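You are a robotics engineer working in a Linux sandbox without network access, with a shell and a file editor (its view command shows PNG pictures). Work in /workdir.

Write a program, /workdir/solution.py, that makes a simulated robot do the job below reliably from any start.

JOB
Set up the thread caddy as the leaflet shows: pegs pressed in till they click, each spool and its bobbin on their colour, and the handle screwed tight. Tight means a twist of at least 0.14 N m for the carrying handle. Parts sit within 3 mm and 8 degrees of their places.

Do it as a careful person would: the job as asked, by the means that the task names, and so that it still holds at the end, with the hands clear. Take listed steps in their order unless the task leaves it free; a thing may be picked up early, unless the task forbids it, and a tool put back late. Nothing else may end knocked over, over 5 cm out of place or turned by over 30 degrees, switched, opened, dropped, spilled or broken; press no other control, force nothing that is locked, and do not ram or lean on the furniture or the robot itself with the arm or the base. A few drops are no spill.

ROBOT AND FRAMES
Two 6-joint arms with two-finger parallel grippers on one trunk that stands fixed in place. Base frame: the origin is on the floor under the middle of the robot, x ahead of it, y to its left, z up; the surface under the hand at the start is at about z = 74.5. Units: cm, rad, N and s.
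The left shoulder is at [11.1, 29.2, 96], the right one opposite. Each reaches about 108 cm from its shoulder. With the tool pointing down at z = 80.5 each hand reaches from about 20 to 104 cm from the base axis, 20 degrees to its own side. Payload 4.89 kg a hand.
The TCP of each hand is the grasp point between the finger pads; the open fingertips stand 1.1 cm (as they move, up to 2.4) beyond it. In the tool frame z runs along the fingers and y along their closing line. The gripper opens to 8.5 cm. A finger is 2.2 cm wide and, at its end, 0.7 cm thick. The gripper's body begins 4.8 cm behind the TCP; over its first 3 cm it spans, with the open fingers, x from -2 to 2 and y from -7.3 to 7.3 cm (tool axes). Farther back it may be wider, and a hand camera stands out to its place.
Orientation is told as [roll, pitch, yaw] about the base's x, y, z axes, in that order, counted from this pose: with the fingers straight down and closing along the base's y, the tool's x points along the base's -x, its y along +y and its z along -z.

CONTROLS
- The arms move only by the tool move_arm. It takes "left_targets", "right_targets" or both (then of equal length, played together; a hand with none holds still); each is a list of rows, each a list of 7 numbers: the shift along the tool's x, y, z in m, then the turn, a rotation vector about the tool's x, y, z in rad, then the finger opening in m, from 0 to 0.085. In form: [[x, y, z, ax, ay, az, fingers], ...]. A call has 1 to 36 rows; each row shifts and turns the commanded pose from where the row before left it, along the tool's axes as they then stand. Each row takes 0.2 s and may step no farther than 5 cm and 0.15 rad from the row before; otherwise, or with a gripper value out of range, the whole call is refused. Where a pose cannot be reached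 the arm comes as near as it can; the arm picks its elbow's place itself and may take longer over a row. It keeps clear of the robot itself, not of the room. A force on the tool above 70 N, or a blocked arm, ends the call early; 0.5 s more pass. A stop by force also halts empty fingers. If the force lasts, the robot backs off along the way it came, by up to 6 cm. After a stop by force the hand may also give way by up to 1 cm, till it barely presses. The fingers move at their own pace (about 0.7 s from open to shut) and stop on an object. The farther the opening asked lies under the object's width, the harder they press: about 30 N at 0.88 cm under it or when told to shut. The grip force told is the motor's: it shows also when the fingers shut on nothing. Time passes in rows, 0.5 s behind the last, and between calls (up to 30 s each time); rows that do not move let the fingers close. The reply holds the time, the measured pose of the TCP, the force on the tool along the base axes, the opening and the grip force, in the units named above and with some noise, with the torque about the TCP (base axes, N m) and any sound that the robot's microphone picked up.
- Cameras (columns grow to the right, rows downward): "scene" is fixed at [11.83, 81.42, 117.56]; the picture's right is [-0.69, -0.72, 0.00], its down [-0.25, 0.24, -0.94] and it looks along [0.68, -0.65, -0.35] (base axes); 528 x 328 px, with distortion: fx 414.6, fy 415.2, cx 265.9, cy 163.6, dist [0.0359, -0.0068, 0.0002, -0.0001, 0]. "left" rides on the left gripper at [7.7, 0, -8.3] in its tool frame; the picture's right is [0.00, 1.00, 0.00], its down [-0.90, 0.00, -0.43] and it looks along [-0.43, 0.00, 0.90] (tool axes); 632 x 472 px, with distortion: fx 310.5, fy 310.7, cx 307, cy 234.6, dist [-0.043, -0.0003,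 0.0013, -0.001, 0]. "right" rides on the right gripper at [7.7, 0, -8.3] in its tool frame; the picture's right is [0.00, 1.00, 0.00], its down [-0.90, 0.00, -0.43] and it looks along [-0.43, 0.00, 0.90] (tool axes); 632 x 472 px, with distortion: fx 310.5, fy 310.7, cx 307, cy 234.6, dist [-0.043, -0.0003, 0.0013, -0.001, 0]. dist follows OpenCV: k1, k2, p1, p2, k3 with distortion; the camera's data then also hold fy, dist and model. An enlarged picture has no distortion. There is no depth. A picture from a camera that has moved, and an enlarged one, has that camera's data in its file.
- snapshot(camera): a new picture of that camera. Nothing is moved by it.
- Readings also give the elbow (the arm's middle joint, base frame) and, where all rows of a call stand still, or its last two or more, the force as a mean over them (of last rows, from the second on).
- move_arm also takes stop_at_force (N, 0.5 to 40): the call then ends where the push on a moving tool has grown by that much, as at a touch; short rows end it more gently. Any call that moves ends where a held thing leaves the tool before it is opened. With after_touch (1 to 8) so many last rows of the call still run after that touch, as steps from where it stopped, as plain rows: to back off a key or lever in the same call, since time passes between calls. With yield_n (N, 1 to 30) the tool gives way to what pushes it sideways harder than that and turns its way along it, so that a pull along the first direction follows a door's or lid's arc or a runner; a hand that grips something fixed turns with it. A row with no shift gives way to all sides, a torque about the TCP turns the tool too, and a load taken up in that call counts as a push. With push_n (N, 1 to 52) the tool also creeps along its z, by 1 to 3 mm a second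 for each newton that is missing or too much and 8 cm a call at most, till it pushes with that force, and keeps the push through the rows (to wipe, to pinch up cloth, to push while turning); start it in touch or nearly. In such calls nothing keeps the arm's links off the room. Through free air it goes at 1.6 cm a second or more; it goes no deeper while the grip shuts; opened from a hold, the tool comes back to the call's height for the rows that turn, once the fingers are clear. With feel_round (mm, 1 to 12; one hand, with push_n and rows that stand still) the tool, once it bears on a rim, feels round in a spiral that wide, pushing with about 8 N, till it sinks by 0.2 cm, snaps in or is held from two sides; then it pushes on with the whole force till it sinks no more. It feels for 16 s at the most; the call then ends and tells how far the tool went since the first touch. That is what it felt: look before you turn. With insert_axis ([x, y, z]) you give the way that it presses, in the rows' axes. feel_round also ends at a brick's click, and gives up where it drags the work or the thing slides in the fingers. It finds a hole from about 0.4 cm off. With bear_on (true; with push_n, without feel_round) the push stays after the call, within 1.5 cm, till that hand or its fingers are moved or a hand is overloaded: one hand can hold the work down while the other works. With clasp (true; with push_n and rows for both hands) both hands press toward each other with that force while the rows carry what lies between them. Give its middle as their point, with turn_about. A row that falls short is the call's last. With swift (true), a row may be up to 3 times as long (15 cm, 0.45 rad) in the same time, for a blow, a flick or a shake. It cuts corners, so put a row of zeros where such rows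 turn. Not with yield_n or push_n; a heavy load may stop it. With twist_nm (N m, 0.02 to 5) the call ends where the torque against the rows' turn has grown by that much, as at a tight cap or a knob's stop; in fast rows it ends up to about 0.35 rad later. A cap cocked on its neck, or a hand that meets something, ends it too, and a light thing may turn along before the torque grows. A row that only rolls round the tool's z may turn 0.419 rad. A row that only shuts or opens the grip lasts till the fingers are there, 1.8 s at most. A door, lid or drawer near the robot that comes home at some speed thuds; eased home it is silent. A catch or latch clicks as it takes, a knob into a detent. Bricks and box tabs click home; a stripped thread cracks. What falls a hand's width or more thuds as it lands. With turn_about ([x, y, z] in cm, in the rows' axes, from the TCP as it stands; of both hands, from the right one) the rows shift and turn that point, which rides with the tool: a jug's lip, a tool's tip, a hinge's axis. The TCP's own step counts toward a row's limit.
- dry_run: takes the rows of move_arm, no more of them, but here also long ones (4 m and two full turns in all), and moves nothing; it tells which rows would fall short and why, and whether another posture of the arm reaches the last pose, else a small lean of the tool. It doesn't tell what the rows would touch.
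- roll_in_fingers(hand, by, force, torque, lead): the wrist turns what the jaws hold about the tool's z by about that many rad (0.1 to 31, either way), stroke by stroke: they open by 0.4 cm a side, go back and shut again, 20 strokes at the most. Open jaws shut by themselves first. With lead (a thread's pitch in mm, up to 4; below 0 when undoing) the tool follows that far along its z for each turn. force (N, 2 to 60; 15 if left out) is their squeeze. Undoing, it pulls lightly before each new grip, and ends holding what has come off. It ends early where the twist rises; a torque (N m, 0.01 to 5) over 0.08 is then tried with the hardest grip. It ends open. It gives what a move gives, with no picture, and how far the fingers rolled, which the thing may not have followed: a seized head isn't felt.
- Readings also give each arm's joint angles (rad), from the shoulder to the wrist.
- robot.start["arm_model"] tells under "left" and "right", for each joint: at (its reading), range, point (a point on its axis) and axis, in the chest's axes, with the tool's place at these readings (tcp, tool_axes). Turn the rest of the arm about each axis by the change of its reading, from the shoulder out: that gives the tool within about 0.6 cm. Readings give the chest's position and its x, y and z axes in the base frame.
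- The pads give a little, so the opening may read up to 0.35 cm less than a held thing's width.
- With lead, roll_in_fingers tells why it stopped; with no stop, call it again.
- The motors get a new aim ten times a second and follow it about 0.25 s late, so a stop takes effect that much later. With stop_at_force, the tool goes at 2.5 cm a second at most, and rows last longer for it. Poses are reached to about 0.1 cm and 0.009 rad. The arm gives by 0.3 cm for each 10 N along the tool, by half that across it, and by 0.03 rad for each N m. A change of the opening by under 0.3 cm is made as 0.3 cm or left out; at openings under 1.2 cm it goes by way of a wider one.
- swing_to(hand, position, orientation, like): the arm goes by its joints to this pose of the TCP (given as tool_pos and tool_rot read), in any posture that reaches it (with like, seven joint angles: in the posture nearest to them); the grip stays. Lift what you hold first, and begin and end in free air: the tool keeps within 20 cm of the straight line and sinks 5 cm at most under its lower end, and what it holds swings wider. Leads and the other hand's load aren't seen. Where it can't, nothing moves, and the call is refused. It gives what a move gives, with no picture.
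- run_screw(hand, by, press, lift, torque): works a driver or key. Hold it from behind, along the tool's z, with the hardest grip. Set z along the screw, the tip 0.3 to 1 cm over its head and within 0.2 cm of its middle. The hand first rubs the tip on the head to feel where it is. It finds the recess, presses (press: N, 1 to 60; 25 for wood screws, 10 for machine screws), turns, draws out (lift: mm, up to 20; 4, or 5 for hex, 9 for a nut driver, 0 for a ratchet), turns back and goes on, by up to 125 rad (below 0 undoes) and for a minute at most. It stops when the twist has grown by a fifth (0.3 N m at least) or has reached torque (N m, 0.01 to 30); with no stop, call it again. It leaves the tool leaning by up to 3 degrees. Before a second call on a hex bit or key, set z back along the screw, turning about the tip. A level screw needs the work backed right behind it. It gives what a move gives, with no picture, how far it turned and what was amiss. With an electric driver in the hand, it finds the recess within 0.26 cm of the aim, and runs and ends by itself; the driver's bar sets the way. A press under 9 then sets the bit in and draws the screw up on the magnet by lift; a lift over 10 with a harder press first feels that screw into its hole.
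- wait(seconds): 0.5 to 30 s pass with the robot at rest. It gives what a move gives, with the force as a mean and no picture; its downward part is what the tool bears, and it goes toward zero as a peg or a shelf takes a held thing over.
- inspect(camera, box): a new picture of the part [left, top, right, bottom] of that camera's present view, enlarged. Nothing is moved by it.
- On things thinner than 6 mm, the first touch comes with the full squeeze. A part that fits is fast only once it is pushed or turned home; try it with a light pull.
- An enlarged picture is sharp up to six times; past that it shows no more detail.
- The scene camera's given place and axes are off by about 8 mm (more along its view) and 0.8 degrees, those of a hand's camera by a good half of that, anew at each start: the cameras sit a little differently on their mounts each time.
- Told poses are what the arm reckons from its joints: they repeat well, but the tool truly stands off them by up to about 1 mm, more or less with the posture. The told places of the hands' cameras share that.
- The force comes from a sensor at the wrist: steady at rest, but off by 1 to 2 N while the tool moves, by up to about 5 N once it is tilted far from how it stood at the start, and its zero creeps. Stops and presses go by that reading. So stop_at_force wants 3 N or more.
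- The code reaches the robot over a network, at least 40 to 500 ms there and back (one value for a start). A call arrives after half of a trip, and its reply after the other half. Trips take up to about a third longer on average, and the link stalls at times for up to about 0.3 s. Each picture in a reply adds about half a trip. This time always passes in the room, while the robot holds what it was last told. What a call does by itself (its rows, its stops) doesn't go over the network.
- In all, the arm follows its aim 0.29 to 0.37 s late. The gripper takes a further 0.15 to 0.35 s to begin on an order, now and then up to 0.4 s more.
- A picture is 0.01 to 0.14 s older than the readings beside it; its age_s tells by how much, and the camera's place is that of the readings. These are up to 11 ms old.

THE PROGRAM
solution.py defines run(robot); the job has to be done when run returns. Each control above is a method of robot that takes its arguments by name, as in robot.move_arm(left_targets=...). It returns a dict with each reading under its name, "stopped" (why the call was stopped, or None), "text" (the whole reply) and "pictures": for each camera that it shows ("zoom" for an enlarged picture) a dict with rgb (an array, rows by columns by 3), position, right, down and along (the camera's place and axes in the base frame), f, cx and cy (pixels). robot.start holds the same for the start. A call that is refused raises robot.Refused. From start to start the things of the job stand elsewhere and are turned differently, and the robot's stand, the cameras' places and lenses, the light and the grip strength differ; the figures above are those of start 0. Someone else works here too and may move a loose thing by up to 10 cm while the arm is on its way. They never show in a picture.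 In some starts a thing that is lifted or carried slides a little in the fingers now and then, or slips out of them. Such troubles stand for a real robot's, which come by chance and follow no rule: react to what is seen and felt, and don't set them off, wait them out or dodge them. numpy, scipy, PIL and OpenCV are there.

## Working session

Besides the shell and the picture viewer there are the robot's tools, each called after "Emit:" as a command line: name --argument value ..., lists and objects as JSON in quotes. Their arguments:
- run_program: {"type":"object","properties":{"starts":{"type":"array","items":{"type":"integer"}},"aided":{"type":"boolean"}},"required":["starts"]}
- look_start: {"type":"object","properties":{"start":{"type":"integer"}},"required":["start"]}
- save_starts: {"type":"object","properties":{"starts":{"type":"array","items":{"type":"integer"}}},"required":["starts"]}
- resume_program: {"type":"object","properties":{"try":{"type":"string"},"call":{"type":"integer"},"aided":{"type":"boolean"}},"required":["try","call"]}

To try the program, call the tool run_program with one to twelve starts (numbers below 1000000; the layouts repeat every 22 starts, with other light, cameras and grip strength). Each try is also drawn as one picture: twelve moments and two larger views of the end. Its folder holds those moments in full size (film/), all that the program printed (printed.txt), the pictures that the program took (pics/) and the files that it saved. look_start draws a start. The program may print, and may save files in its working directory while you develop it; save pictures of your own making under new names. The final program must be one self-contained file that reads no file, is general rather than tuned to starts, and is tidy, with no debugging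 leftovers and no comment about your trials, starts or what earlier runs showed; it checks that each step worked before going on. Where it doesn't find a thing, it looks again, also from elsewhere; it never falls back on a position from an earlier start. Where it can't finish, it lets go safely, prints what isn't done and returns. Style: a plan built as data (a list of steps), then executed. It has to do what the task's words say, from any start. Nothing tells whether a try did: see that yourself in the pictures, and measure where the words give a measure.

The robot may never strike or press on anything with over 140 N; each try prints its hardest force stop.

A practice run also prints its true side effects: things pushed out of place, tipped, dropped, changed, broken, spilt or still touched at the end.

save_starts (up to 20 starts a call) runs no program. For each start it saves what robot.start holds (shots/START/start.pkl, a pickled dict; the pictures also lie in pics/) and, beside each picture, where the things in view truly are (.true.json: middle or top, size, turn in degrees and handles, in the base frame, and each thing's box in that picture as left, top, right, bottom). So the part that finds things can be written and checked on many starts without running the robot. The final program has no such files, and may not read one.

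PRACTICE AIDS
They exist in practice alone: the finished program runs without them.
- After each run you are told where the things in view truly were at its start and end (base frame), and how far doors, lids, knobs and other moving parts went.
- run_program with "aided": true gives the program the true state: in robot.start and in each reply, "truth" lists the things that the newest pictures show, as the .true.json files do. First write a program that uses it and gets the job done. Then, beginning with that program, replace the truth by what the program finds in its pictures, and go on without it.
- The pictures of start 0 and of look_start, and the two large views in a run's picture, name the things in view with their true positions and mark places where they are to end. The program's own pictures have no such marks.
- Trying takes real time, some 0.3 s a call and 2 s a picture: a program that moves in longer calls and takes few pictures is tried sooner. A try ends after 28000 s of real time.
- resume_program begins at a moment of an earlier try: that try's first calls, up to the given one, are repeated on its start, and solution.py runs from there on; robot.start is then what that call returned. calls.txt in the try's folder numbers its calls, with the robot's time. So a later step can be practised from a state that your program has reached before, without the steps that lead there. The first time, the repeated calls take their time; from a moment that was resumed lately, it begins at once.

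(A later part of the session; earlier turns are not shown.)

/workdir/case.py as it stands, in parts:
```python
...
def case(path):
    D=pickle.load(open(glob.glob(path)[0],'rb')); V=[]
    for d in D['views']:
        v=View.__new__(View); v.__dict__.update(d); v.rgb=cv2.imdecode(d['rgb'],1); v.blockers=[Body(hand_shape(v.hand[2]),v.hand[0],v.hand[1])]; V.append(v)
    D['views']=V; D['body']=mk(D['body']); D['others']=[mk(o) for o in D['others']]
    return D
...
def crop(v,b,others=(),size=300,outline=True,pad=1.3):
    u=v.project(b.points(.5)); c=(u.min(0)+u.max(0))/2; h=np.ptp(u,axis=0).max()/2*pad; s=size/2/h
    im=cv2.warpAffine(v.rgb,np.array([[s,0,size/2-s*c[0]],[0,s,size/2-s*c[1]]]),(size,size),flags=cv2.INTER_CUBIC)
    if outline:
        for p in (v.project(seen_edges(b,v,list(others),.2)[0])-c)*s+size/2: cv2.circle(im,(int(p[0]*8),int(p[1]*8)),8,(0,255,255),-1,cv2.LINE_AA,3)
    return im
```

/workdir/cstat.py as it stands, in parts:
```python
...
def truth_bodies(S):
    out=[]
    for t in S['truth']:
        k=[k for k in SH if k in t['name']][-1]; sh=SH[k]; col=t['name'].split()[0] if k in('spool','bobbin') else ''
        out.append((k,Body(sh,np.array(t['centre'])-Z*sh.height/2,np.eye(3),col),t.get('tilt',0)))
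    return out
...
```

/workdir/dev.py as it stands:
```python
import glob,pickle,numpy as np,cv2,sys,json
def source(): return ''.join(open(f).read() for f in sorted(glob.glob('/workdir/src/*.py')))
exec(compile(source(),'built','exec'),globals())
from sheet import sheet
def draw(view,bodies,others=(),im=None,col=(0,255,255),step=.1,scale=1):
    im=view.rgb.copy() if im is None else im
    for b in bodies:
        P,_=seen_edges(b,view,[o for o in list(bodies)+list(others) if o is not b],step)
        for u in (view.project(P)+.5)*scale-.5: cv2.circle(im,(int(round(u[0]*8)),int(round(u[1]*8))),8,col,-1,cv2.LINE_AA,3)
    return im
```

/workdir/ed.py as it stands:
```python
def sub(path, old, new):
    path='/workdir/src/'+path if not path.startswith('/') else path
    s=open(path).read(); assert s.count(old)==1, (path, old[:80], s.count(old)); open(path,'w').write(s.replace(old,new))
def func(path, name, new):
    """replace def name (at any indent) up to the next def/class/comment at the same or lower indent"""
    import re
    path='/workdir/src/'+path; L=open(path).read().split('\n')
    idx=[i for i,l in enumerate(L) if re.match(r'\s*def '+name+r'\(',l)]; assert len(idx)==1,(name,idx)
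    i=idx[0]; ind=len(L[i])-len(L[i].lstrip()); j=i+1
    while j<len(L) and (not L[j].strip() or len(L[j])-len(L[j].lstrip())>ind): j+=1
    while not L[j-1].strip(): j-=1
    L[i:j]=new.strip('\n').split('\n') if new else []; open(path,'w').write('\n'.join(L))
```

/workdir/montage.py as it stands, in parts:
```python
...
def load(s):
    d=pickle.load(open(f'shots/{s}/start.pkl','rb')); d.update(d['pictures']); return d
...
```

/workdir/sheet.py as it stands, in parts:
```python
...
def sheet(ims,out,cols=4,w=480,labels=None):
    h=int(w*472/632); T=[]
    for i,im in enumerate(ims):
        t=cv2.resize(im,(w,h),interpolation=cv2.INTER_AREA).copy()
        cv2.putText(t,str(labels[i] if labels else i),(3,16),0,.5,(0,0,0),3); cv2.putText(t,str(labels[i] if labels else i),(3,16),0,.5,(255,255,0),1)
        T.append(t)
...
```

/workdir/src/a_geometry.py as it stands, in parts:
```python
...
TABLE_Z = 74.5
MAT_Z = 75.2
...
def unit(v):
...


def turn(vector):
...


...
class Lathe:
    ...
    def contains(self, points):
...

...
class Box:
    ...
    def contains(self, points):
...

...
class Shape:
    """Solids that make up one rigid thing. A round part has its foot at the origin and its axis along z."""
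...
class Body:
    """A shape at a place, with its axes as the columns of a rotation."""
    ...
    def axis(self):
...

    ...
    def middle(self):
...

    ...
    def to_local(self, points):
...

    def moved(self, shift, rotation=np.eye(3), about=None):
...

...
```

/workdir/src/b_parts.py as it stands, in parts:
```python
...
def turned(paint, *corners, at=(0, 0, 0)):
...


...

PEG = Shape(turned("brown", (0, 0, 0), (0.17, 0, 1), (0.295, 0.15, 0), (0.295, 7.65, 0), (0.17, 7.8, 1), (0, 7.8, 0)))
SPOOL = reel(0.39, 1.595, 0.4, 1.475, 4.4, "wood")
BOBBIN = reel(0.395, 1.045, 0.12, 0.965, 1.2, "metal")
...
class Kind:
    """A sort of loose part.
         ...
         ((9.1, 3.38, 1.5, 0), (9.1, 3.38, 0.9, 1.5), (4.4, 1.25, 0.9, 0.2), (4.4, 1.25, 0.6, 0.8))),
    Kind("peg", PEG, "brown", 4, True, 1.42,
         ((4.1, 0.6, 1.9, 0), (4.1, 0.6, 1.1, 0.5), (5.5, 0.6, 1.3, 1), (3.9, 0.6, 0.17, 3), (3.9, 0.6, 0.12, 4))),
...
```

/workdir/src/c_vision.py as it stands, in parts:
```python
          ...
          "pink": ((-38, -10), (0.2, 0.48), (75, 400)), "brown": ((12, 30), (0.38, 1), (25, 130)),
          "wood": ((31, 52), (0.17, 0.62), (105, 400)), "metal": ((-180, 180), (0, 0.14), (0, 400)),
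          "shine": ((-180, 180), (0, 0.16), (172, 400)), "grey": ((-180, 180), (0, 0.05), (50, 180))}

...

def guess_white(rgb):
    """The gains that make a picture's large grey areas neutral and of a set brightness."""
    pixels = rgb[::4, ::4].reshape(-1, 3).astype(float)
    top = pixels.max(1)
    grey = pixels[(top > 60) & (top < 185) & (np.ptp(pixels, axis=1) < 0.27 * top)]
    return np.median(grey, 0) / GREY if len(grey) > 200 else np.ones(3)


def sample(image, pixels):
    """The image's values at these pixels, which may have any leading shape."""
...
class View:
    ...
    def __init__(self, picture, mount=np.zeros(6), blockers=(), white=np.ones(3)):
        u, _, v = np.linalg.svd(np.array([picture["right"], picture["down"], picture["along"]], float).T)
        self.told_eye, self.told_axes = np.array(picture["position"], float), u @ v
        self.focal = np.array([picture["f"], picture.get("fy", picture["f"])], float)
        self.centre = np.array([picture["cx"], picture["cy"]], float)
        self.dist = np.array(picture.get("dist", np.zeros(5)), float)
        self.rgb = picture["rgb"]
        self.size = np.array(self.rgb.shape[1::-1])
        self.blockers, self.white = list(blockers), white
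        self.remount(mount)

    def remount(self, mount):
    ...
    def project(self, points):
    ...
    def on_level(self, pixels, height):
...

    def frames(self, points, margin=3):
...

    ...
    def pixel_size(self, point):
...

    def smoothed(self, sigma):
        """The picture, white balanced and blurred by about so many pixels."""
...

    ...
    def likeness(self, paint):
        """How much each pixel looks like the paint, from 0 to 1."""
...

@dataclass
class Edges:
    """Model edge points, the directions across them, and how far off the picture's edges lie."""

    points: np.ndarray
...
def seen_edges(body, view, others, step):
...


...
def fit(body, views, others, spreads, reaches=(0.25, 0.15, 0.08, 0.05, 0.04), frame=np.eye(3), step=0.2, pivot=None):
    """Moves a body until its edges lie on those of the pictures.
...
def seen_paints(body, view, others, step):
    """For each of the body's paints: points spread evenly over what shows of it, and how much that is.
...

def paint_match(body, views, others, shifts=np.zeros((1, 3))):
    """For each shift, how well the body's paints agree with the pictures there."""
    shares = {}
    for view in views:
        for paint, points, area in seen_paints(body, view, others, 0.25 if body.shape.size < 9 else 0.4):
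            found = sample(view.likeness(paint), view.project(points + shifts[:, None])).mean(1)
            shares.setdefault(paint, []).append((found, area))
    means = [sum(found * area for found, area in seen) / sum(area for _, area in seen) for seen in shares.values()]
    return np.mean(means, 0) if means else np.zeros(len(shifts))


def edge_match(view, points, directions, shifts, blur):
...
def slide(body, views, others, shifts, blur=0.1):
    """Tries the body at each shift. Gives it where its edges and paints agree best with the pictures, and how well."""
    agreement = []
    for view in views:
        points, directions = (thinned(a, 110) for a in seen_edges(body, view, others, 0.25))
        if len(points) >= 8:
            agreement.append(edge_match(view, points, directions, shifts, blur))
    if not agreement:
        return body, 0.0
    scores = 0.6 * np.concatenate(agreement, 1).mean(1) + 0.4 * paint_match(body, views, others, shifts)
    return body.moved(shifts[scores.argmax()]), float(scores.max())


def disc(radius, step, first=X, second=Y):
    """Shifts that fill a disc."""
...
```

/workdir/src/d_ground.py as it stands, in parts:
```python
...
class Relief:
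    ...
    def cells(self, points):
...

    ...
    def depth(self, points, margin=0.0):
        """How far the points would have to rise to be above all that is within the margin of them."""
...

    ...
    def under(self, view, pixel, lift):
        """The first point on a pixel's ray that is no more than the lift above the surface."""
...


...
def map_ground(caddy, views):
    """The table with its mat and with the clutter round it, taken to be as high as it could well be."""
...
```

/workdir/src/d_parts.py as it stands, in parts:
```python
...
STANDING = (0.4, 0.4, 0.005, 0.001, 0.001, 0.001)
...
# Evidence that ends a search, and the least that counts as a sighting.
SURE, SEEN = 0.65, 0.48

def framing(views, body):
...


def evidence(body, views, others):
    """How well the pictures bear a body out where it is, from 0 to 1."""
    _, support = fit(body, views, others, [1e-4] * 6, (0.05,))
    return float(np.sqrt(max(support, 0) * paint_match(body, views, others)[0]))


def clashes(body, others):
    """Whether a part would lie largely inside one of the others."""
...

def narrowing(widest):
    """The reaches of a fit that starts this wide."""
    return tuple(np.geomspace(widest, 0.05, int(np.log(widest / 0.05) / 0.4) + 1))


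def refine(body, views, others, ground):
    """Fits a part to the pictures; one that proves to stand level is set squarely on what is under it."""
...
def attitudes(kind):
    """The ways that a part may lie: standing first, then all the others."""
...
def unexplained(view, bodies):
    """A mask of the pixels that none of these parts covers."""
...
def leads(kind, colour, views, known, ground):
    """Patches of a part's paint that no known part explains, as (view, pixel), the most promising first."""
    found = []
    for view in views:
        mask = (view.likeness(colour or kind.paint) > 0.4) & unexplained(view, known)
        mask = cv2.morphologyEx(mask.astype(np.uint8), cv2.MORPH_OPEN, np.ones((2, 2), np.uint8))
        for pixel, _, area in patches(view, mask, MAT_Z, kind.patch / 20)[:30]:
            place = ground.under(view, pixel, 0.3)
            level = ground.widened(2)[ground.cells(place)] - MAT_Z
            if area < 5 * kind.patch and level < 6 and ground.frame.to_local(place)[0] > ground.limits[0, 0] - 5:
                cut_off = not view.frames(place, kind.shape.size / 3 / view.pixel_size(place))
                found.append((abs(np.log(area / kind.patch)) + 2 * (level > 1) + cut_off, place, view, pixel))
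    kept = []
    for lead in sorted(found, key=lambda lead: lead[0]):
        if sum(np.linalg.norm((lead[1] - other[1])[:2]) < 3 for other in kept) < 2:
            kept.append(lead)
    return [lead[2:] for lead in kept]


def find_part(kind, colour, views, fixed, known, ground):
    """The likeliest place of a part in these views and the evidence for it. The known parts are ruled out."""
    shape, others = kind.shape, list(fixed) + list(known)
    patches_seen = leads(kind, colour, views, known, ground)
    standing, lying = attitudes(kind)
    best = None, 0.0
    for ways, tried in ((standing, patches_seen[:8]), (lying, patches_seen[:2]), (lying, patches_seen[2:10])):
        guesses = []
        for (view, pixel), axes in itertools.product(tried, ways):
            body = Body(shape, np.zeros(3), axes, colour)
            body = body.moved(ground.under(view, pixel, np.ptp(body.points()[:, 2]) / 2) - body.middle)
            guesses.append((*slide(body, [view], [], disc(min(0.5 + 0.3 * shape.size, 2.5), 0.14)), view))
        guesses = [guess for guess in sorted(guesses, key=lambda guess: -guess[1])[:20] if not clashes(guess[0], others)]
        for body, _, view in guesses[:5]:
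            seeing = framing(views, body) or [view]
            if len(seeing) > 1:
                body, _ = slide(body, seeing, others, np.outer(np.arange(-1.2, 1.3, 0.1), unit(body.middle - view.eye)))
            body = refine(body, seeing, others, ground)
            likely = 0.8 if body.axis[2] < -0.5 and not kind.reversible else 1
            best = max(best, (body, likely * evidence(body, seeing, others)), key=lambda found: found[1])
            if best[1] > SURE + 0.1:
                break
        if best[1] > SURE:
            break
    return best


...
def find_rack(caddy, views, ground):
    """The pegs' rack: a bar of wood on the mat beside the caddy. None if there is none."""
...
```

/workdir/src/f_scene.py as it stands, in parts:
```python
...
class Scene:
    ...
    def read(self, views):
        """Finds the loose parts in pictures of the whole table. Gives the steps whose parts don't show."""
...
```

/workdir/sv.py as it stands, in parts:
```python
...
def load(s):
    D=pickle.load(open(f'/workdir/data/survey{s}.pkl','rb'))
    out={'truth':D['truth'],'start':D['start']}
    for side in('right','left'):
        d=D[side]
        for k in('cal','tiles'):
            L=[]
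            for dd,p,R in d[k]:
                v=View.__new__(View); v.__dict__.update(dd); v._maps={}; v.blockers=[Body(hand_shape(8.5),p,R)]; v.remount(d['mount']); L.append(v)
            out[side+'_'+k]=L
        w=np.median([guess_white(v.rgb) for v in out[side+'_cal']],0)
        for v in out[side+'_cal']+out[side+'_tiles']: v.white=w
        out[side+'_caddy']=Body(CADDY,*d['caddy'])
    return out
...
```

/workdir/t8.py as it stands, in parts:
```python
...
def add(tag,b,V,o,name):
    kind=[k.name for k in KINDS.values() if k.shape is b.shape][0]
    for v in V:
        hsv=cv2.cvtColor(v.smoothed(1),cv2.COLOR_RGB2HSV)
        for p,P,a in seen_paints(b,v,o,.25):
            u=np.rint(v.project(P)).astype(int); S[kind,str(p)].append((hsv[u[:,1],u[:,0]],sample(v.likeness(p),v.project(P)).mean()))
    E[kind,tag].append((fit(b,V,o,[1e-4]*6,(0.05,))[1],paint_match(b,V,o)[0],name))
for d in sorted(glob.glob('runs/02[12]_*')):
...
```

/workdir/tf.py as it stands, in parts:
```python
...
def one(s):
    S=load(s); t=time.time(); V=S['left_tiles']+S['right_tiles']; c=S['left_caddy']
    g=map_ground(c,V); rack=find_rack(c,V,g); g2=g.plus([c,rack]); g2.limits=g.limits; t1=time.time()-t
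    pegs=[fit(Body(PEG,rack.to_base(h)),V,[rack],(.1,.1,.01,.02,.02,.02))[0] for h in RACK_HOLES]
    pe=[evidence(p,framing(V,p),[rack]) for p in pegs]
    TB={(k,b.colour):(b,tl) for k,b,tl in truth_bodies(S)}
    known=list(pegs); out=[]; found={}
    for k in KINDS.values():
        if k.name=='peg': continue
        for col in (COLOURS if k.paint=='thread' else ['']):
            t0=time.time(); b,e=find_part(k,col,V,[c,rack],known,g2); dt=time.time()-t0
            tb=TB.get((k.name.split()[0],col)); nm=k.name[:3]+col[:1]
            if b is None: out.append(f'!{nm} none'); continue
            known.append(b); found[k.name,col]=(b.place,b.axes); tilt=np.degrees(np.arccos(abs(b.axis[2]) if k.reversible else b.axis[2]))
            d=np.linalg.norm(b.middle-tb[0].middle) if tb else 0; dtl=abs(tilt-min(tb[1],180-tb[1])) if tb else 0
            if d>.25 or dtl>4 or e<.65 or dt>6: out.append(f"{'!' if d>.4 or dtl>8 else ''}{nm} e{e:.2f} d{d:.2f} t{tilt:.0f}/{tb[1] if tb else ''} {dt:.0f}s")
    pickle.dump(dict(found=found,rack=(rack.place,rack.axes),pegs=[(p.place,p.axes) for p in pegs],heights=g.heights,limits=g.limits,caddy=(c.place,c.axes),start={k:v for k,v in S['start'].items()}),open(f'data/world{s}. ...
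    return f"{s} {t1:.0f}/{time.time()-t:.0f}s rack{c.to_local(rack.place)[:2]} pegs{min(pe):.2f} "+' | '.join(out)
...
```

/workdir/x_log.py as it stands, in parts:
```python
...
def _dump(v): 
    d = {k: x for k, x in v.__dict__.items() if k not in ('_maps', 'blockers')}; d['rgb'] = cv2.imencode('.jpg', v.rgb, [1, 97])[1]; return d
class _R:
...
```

```bash
cd /workdir && export OMP_NUM_THREADS=1 OPENBLAS_NUM_THREADS=1 && python - <<'E'
from ed import *
sub('c_vision.py','''          "wood": ((31, 52), (0.17, 0.62), (105, 400)), "metal": ((-180, 180), (0, 0.14), (0, 400)),
          "shine": ((-180, 180), (0, 0.16), (172, 400)), "grey": ((-180, 180), (0, 0.05), (50, 180))}''','''          "varnish": ((12, 39), (0.38, 1), (25, 130)), "wood": ((31, 52), (0.17, 0.62), (105, 400)),
          "metal": ((-180, 180), (0, 0.14), (0, 400)), "shine": ((-180, 180), (0, 0.16), (172, 400)),
          "grey": ((-180, 180), (0, 0.05), (50, 180))}''')
sub('b_parts.py','PEG = Shape(turned("brown",','PEG = Shape(turned("varnish",')
sub('b_parts.py','Kind("peg", PEG, "brown"','Kind("peg", PEG, "varnish"')
sub('c_vision.py','''        self.blockers, self.white = list(blockers), white
''','''        self.blockers, self.white = list(blockers), white
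        self.of_interest = True
''')
sub('c_vision.py','''

@dataclass
class Edges:''','''
    def compare(self, earlier_views):
        """Narrows the interest to where this picture differs from the earlier one that was taken from the same place."""
        corners = self.size * np.array([[0.2, 0.2], [0.8, 0.2], [0.8, 0.8], [0.2, 0.8]])
        marks = self.on_level(corners, MAT_Z + 1)
        for earlier in earlier_views:
            if np.linalg.norm(earlier.eye - self.eye) < 1 and np.abs(earlier.project(marks) - corners).max() < 40:
                warp = cv2.getPerspectiveTransform(earlier.project(marks).astype(np.float32), corners.astype(np.float32))
                old = cv2.warpPerspective(earlier.smoothed(1), warp, self.size.tolist(), borderMode=cv2.BORDER_REPLICATE)
                old, new = np.log(old + 20), np.log(self.smoothed(1) + 20)
                old += np.median((new - old)[::4, ::4], (0, 1))
                changed = np.maximum(new - cv2.dilate(old, square(3)), cv2.erode(old, square(3)) - new).max(2) > 0.2
                self.of_interest = cv2.dilate(cv2.erode(changed.astype(np.uint8), square(3)), square(13)) > 0

    def focus(self, point, radius):
        """Narrows the interest to what shows within a radius of a point."""
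        centre = np.rint(self.project(point)).astype(int).tolist()
        self.of_interest = cv2.circle(np.zeros(self.rgb.shape[:2], np.uint8), centre, int(radius / self.pixel_size(point)), 1, -1) > 0


@dataclass
class Edges:''')
sub('c_vision.py','def guess_white','''def square(size):
    return np.ones((size, size), np.uint8)


def guess_white''')
import re
for f in ('d_ground.py','d_parts.py'):
    s=open('src/'+f).read(); s=re.sub(r'np\.ones\(\((\d+), \1\), np\.uint8\)',r'square(\1)',s); open('src/'+f,'w').write(s)
func('d_parts.py','evidence','''
def evidence(body, views, others):
    """How well the pictures bear a body out where it is, give or take their small errors, from 0 to 1."""
    counts = [len(seen_edges(body, view, others, 0.2)[0]) for view in views]
    supports = [fit(body, [view], others, [0.05] * 3 + [1e-4] * 3, (0.12, 0.05))[1] for view in views]
    return float(np.sqrt(np.dot(counts, supports) / max(sum(counts), 1) * paint_match(body, views, others)[0]))
''')
sub('d_parts.py','''def narrowing(widest):''','''def can_lie_there(body, others, ground):
    """Whether a part would neither float nor be sunk in something."""
    points = body.points()
    heights = points[:, 2] - ground.heights[ground.cells(points)]
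    borne = ground.depth(points, 0.3) > -0.7 or any(
        other.shape.contains(other.to_local(points - 0.7 * Z)).any() for other in others)
    return borne and np.median(heights) > -0.5 and not clashes(body, others)


def narrowing(widest):''')
sub('d_parts.py','''        mask = (view.likeness(colour or kind.paint) > 0.4) & unexplained(view, known)''','''        mask = (view.likeness(colour or kind.paint) > 0.4) & unexplained(view, known) & view.of_interest''')
func('d_parts.py','find_part','''
def triangulate(body, view, views, others):
    """Moves and tips a body, in the ways that one view can't tell apart, till it agrees with all the views."""
    ray = unit(body.middle - view.eye)
    depths = np.arange(-6, 1 + body.middle[2] - TABLE_Z, 0.12)
    tips = 0.15 * np.arange(-4, 5) if body.shape.height > 6 * body.shape.radius else [0]
    tipped = [body.moved(np.zeros(3), turn(tip * unit(np.cross(ray, body.axis)))) for tip in tips]
    return max((slide(way, views, others, np.outer(depths, ray)) for way in tipped), key=lambda found: found[1])[0]


def judged(kind, body, views, others, ground):
    """A part fitted to the pictures, and the evidence for it."""
    body = refine(body, views, others, ground)
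    likely = 0.9 if body.axis[2] < -0.5 and not kind.reversible else 1
    return body, likely * evidence(body, views, others) * can_lie_there(body, others, ground)


def find_part(kind, colour, views, fixed, known, ground):
    """The likeliest place of a part in these views and the evidence for it. The known parts are ruled out."""
    shape, others = kind.shape, list(fixed) + list(known)
    patches_seen = leads(kind, colour, views, known, ground)
    standing, lying = attitudes(kind)
    best = None, 0.0
    for ways, tried in ((standing, patches_seen[:8]), (lying, patches_seen[:2]), (lying, patches_seen[2:10])):
        guesses = []
        for (view, pixel), axes in itertools.product(tried, ways):
            body = Body(shape, np.zeros(3), axes, colour)
            body = body.moved(ground.under(view, pixel, np.ptp(body.points()[:, 2]) / 2) - body.middle)
            guesses.append((*slide(body, [view], [], disc(min(0.5 + 0.3 * shape.size, 2.5), 0.14)), view))
        guesses = [guess for guess in sorted(guesses, key=lambda guess: -guess[1])[:20] if not clashes(guess[0], known)]
        for body, _, view in guesses[:5]:
            seeing = framing(views, body) or [view]
            if any(np.linalg.norm(other.eye - view.eye) > 5 for other in seeing):
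                body = triangulate(body, view, seeing, others)
            best = max(best, judged(kind, body, seeing, others, ground), key=lambda found: found[1])
            if best[1] > SURE + 0.1:
                break
        if best[1] > SURE:
            break
    return best
''')
sub('d_parts.py','SURE, SEEN = 0.65, 0.48','SURE, SEEN = 0.72, 0.52')
sub('/workdir/tf.py','e<.65 or dt>6','e<.75 or dt>8')
E
python t8.py | tail -18; time python tf.py
```

```text
('bobbin', 'done') 30 sup [0.8  0.84] paint [0.71 0.84] e [0.77 0.85] 12/404
('bobbin', 'look') 33 sup [0.61 0.73] paint [0.6  0.84] e [0.64 0.78] 47/335
('bobbin', 'there') 66 sup [0.74 0.88] paint [0.68 0.87] e [0.71 0.87] 43/349
('peg', 'done') 37 sup [0.79 0.91] paint [0.55 0.77] e [0.72 0.84] 47/179
('peg', 'look') 41 sup [0.84 0.9 ] paint [0.87 0.94] e [0.89 0.92] 43/78
('peg', 'there') 82 sup [0.82 0.93] paint [0.82 0.95] e [0.88 0.93] 46/78
('pincushion', 'done') 6 sup [0.7  0.77] paint [0.66 0.81] e [0.71 0.8 ] 22/459
('pincushion', 'look') 6 sup [0.51 0.56] paint [0.75 0.82] e [0.62 0.69] 22/443
('pincushion', 'there') 12 sup [0.71 0.77] paint [0.75 0.86] e [0.75 0.8 ] 45/435
('spool', 'done') 30 sup [0.86 0.89] paint [0.87 0.92] e [0.88 0.91] 47/330
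('spool', 'look') 36 sup [0.61 0.81] paint [0.65 0.9 ] e [0.66 0.85] 22/226
('spool', 'there') 70 sup [0.8  0.91] paint [0.56 0.92] e [0.71 0.92] 22/186
('tape measure', 'done') 5 sup [0.8  0.81] paint [0.94 0.96] e [0.87 0.88] 47/514
('tape measure', 'look') 5 sup [0.5  0.53] paint [0.8  0.94] e [0.65 0.68] 45/472
('tape measure', 'there') 10 sup [0.8  0.88] paint [0.91 0.97] e [0.88 0.92] 47/500
('thimble', 'done') 5 sup [0.79 0.81] paint [0.93 0.96] e [0.86 0.89] 22/480
('thimble', 'look') 5 sup [0.7  0.77] paint [0.96 0.99] e [0.82 0.88] 12/449
('thimble', 'there') 10 sup [0.8  0.86] paint [0.86 0.99] e [0.87 0.91] 12/453multiprocessing.pool.RemoteTraceback: 
"""
Traceback (most recent call last):
  File "/workdir/tf.py", line 6, in one
    g=map_ground(c,V); rack=find_rack(c,V,g); g2=g.plus([c,rack]); g2.limits=g.limits; t1=time.time()-t
  File "built", line 713, in map_ground
  File "built", line 705, in mosaic
  File "built", line 417, in likeness
  File "built", line 408, in smoothed
TypeError: 'dict' object is not callable
"""

The above exception was the direct cause of the following exception:

Traceback (most recent call last):
  File "/workdir/tf.py", line 25, in <module>
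    for r in p.imap(one,[int(a) for a in sys.argv[1:]] or range(22)): print(r,flush=True)
             ~~~~~~^^^^^^^^^^^^^^^^^^^^^^^^^^^^^^^^^^^^^^^^^^^^^^^^^
TypeError: 'dict' object is not callable

real	0m0.481s
user	0m0.378s
sys	0m0.110s
```

```bash
cd /workdir && export OMP_NUM_THREADS=1 OPENBLAS_NUM_THREADS=1 && python - <<'E'
from ed import *
sub('/workdir/sv.py',"v._maps={};","v.__dict__.pop('_smoothed',0); v.of_interest=True;")
sub('/workdir/case.py',"v.__dict__.update(d);","v.__dict__.update(d); v.of_interest=True;")
sub('/workdir/x_log.py',"('_maps', 'blockers')","('of_interest', 'blockers')")
E
time python tf.py
```

```text
0 1/9s rack[-19.23   0.06] pegs0.90 
1 1/15s rack[-19.25  -0.04] pegs0.87 spor e0.75 d0.07 t0/0 1s | spob e0.74 d0.07 t16/17 2s | bobr e0.74 d0.15 t0/0 1s | bobg e0.74 d0.15 t0/0 0s
2 1/9s rack[-19.27   0.04] pegs0.92 !bobb e0.85 d0.46 t13/0 0s
3 1/11s rack[-19.25   0.  ] pegs0.85 pin e0.74 d0.21 t0/0 1s | spoy e0.79 d0.26 t14/16 1s | !bobr e0.86 d0.33 t22/0 1s | bobg e0.96 d0.23 t18/24 0s
4 1/13s rack[-19.27  -0.05] pegs0.84 spop e0.72 d0.07 t0/0 2s | bobp e0.70 d0.08 t0/0 2s
5 1/9s rack[-19.29   0.09] pegs0.86 
6 1/9s rack[-19.31   0.05] pegs0.88 pin e0.81 d0.27 t0/0 1s | bobr e0.72 d0.03 t0/0 0s | !bobg e0.86 d0.30 t21/0 1s | bobp e0.73 d0.05 t0/0 0s
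7 1/9s rack[-19.26   0.06] pegs0.88 pin e0.72 d0.08 t17/17 0s | !bobb e0.98 d0.16 t19/27 0s
8 1/16s rack[-19.29   0.15] pegs0.83 spop e0.71 d0.31 t84/90 4s | bobr e0.70 d0.07 t0/0 4s | !boby e0.85 d0.26 t19/0 0s | !bobg e0.84 d0.27 t22/0 1s | bobb e0.72 d0.04 t0/0 0s | bobp e0.73 d0.04 t0/0 0s
9 1/9s rack[-19.23   0.03] pegs0.90 
10 1/10s rack[-19.21   0.66] pegs0.00 !bobg e0.83 d0.31 t14/0 0s | bobb e0.57 d0.15 t0/0 2s | bobp e0.85 d0.19 t8/0 0s
11 1/12s rack[-19.3    0.04] pegs0.88 !bobr e0.93 d0.30 t19/0 2s | !boby e0.77 d0.70 t5/0 0s | bobg e0.73 d0.04 t0/0 0s | bobp e0.75 d0.03 t0/0 1s
12 1/10s rack[-19.27  -0.01] pegs0.90 
13 1/12s rack[-19.27   0.06] pegs0.90 !bobr e0.97 d0.14 t19/27 0s | boby e0.80 d0.14 t5/0 1s
14 1/12s rack[-19.26   0.02] pegs0.87 !boby e0.89 d0.14 t15/27 0s | !bobb e0.82 d0.27 t13/0 0s
15 1/8s rack[-19.26   0.1 ] pegs0.92 
16 1/14s rack[-19.28  -0.08] pegs0.89 !bobp e0.74 d0.46 t36/0 1s
17 1/17s rack[-19.27   0.14] pegs0.83 pin e0.84 d0.25 t0/0 0s | tap e0.84 d0.28 t0/0 0s | spop e0.72 d0.13 t0/0 5s | !bobr e0.83 d0.35 t26/0 2s | !boby e0.83 d0.36 t13/0 0s | !bobg e0.93 d0.29 t17/0 0s | !bobb e0.74 d0.47 t27/0 1s
18 1/9s rack[-19.3    0.16] pegs0.89 !bobg e0.91 d0.28 t19/0 1s
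19 1/12s rack[-19.24   0.03] pegs0.85 !bobr e0.91 d0.30 t19/0 0s | !boby e0.92 d22.77 t17/0 0s | !bobg none | bobb e0.72 d0.08 t0/0 0s | bobp e0.73 d0.10 t0/0 0s
20 1/11s rack[-19.34   0.03] pegs0.91 bobb e0.73 d0.03 t0/0 0s
21 1/20s rack[-19.28   0.02] pegs0.85 spob e0.71 d0.08 t0/0 4s | spop e0.70 d0.08 t0/0 5s | bobr e0.74 d0.10 t0/0 0s | boby e0.91 d0.16 t17/24 0s | !bobb e0.84 d0.30 t21/0 1s | bobp e0.73 d0.15 t5/0 0s
real	2m17.457s
user	4m13.214s
sys	0m1.041s
```

```bash
cd /workdir && export OMP_NUM_THREADS=1 OPENBLAS_NUM_THREADS=1 && cat > t9.py <<'E'
from cstat import *
from case import crop,parts
np.set_printoptions(precision=2,suppress=True,linewidth=200)
ims=[];T=[]
for s,col in ((8,'red'),(8,'yellow'),(17,'green'),(10,'blue'),(19,'green')):
    S=load(s); V=S['left_tiles']+S['right_tiles']; c=S['left_caddy']; W=pickle.load(open(f'data/world{s}.pkl','rb'))
    tb=[b for k,b,tl in truth_bodies(S) if k=='bobbin' and b.colour==col][0]; F=framing(V,tb)
    b,_=fit(tb,F,[c],STANDING,narrowing(.2)); f=W['found'].get(('bobbin',col))
    for nm,x in (('true',b),('found',f and Body(BOBBIN,*f,col))):
        if not x: continue
        print(s,col,nm,len(F),f'{evidence(x,F,[c]):.2f}',[(str(p),round(float(sample(v.likeness(p),v.project(P)).mean()),2),round(a)) for v in F for p,P,a in seen_paints(x,v,[c],.25)],[round(fit(x,[v],[c],[.05]*3+[1e-4]*3,(.12,.05))[1],2) for v in F])
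        for v in F[:2]: ims.append(crop(v,x,[c])); T.append(f'{s} {nm}')
sheet(ims,'v/s.png',8,220,T)
E
python t9.py
```

```text
8 red true 4 0.69 [('metal', 0.82, 64), ('red', 0.7, 12), ('metal', 0.79, 54), ('red', 0.79, 20), ('metal', 0.89, 55), ('red', 0.54, 19), ('metal', 0.91, 66), ('red', 0.59, 8)] [0.71, 0.64, 0.55, 0.64]
8 red found 4 0.70 [('metal', 0.82, 63), ('red', 0.7, 12), ('metal', 0.78, 54), ('red', 0.78, 20), ('metal', 0.88, 55), ('red', 0.57, 19), ('metal', 0.91, 66), ('red', 0.59, 8)] [0.68, 0.66, 0.56, 0.64]
8 yellow true 1 0.62 [('metal', 0.86, 67), ('yellow', 0.5, 6)] [0.56]
8 yellow found 1 0.85 [('metal', 0.99, 56)] [0.73]
17 green true 1 0.68 [('metal', 0.88, 69), ('green', 0.37, 6)] [0.74]
17 green found 1 0.93 [('metal', 1.0, 56)] [0.86]
10 blue true 2 0.60 [('metal', 0.56, 58), ('blue', 0.44, 17), ('metal', 0.76, 60), ('blue', 0.43, 15)] [0.64, 0.68]
10 blue found 2 0.59 [('metal', 0.64, 57), ('blue', 0.44, 17), ('metal', 0.77, 59), ('blue', 0.45, 15)] [0.52, 0.67]
19 green true 1 0.50 [('metal', 0.82, 67), ('green', 0.0, 6)] [0.61]
```

View /workdir/v/s.png

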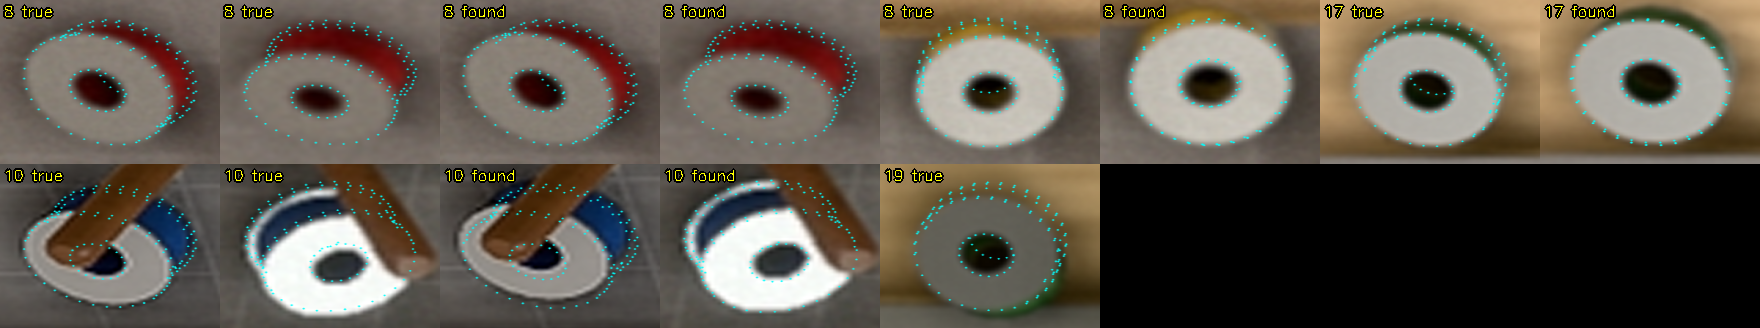

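```bash
cd /workdir && export OMP_NUM_THREADS=1 OPENBLAS_NUM_THREADS=1 && python - <<'E'
from ed import *
func('c_vision.py','paint_match','''
def paint_match(body, views, others, shifts=np.zeros((1, 3))):
    """For each of the body's paints and each shift, how well the pictures agree. A thread has to show."""
    shares = {body.colour: [(np.full(len(shifts), 0.08), 0.5)]} if body.colour else {}
    for view in views:
        for paint, points, area in seen_paints(body, view, others, 0.25 if body.shape.size < 9 else 0.4):
            found = sample(view.likeness(paint), view.project(points + shifts[:, None])).mean(1)
            shares.setdefault(paint, []).append((found, area))
    means = [sum(found * area for found, area in seen) / sum(area for _, area in seen) for seen in shares.values()]
    return np.array(means or [np.zeros(len(shifts))])
''')
sub('c_vision.py','0.4 * paint_match(body, views, others, shifts)','0.4 * paint_match(body, views, others, shifts).mean(0)')
sub('d_parts.py','''    return float(np.sqrt(np.dot(counts, supports) / max(sum(counts), 1) * paint_match(body, views, others)[0]))''','''    paints = paint_match(body, views, others)
    return float(np.sqrt(np.dot(counts, supports) / max(sum(counts), 1) * paints.prod() ** (1 / len(paints))))''')
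sub('d_parts.py','''    likely = 0.9 if body.axis[2] < -0.5 and not kind.reversible else 1
''','''    likely = 1 if (abs(body.axis[2]) if kind.reversible else body.axis[2]) > 0.99 else 0.9
''')
sub('d_parts.py','SURE, SEEN = 0.72, 0.52','SURE, SEEN = 0.66, 0.5')
E
sed -i 's/paint_match(b,V,o)\[0\]/paint_match(b,V,o).mean()/' case.py t8.py; sed -i 's/e<.75 or dt/e<.66 or dt/' tf.py; python tf.py; cat > t10.py <<'E'
from cstat import *
from case import crop
S=load(10); V=S['left_tiles']+S['right_tiles']; c=S['left_caddy']; g=map_ground(c,V); r=find_rack(c,V,g)
sheet([crop(v,r,size=500,pad=1.1) for v in V if v.frames(r.points(.5)).mean()>.3],'v/s.png',3,500)
E
python t10.py
```

```text
0 1/9s rack[-19.23   0.06] pegs0.90 
1 1/16s rack[-19.25  -0.04] pegs0.87 spob e0.65 d0.07 t16/17 4s
2 1/8s rack[-19.27   0.04] pegs0.92 
3 1/12s rack[-19.25   0.  ] pegs0.85 spoy e0.71 d0.26 t14/16 1s
4 1/12s rack[-19.27  -0.05] pegs0.84 bobp e0.65 d0.19 t7/0 2s
5 1/9s rack[-19.29   0.09] pegs0.86 
6 1/8s rack[-19.31   0.05] pegs0.88 pin e0.80 d0.27 t0/0 0s
7 1/14s rack[-19.26   0.06] pegs0.88 pin e0.66 d0.08 t17/17 3s
8 1/16s rack[-19.29   0.15] pegs0.83 spop e0.63 d0.31 t84/90 4s | boby e0.60 d0.04 t0/0 2s
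9 1/9s rack[-19.23   0.03] pegs0.90 
10 1/11s rack[-19.21   0.66] pegs0.00 !bobg e0.74 d0.31 t14/0 1s | bobb e0.56 d0.15 t0/0 2s | bobp e0.84 d0.19 t8/0 0s
11 1/11s rack[-19.3    0.04] pegs0.88 !boby e0.76 d0.70 t5/0 0s
12 1/12s rack[-19.27  -0.01] pegs0.90 bobr e0.65 d0.09 t22/25 2s
13 1/12s rack[-19.27   0.06] pegs0.90 bobr e0.61 d0.06 t26/27 3s
14 1/13s rack[-19.26   0.02] pegs0.87 !boby e0.43 d0.14 t15/27 3s | !bobb e0.73 d0.27 t13/0 1s
15 1/10s rack[-19.26   0.1 ] pegs0.92 
16 1/14s rack[-19.28  -0.08] pegs0.89 bobp e0.63 d0.08 t0/0 1s
17 1/16s rack[-19.27   0.14] pegs0.83 pin e0.84 d0.25 t0/0 0s | tap e0.84 d0.28 t0/0 0s | bobr e0.65 d0.10 t0/0 3s | !boby e0.74 d0.36 t13/0 1s | bobg e0.65 d0.07 t0/0 2s | bobb e0.59 d0.22 t5/0 2s
18 1/9s rack[-19.3    0.16] pegs0.89 
19 1/14s rack[-19.24   0.03] pegs0.85 bobr e0.63 d0.10 t0/0 2s | boby e0.77 d0.17 t5/0 0s | bobg e0.63 d0.14 t27/26 2s
20 1/10s rack[-19.34   0.03] pegs0.91 
21 1/18s rack[-19.28   0.02] pegs0.85 spob e0.65 d0.08 t0/0 4s | boby e0.44 d0.18 t19/24 2s | bobb e0.64 d0.11 t5/0 1s | bobp e0.72 d0.15 t5/0 0s
```

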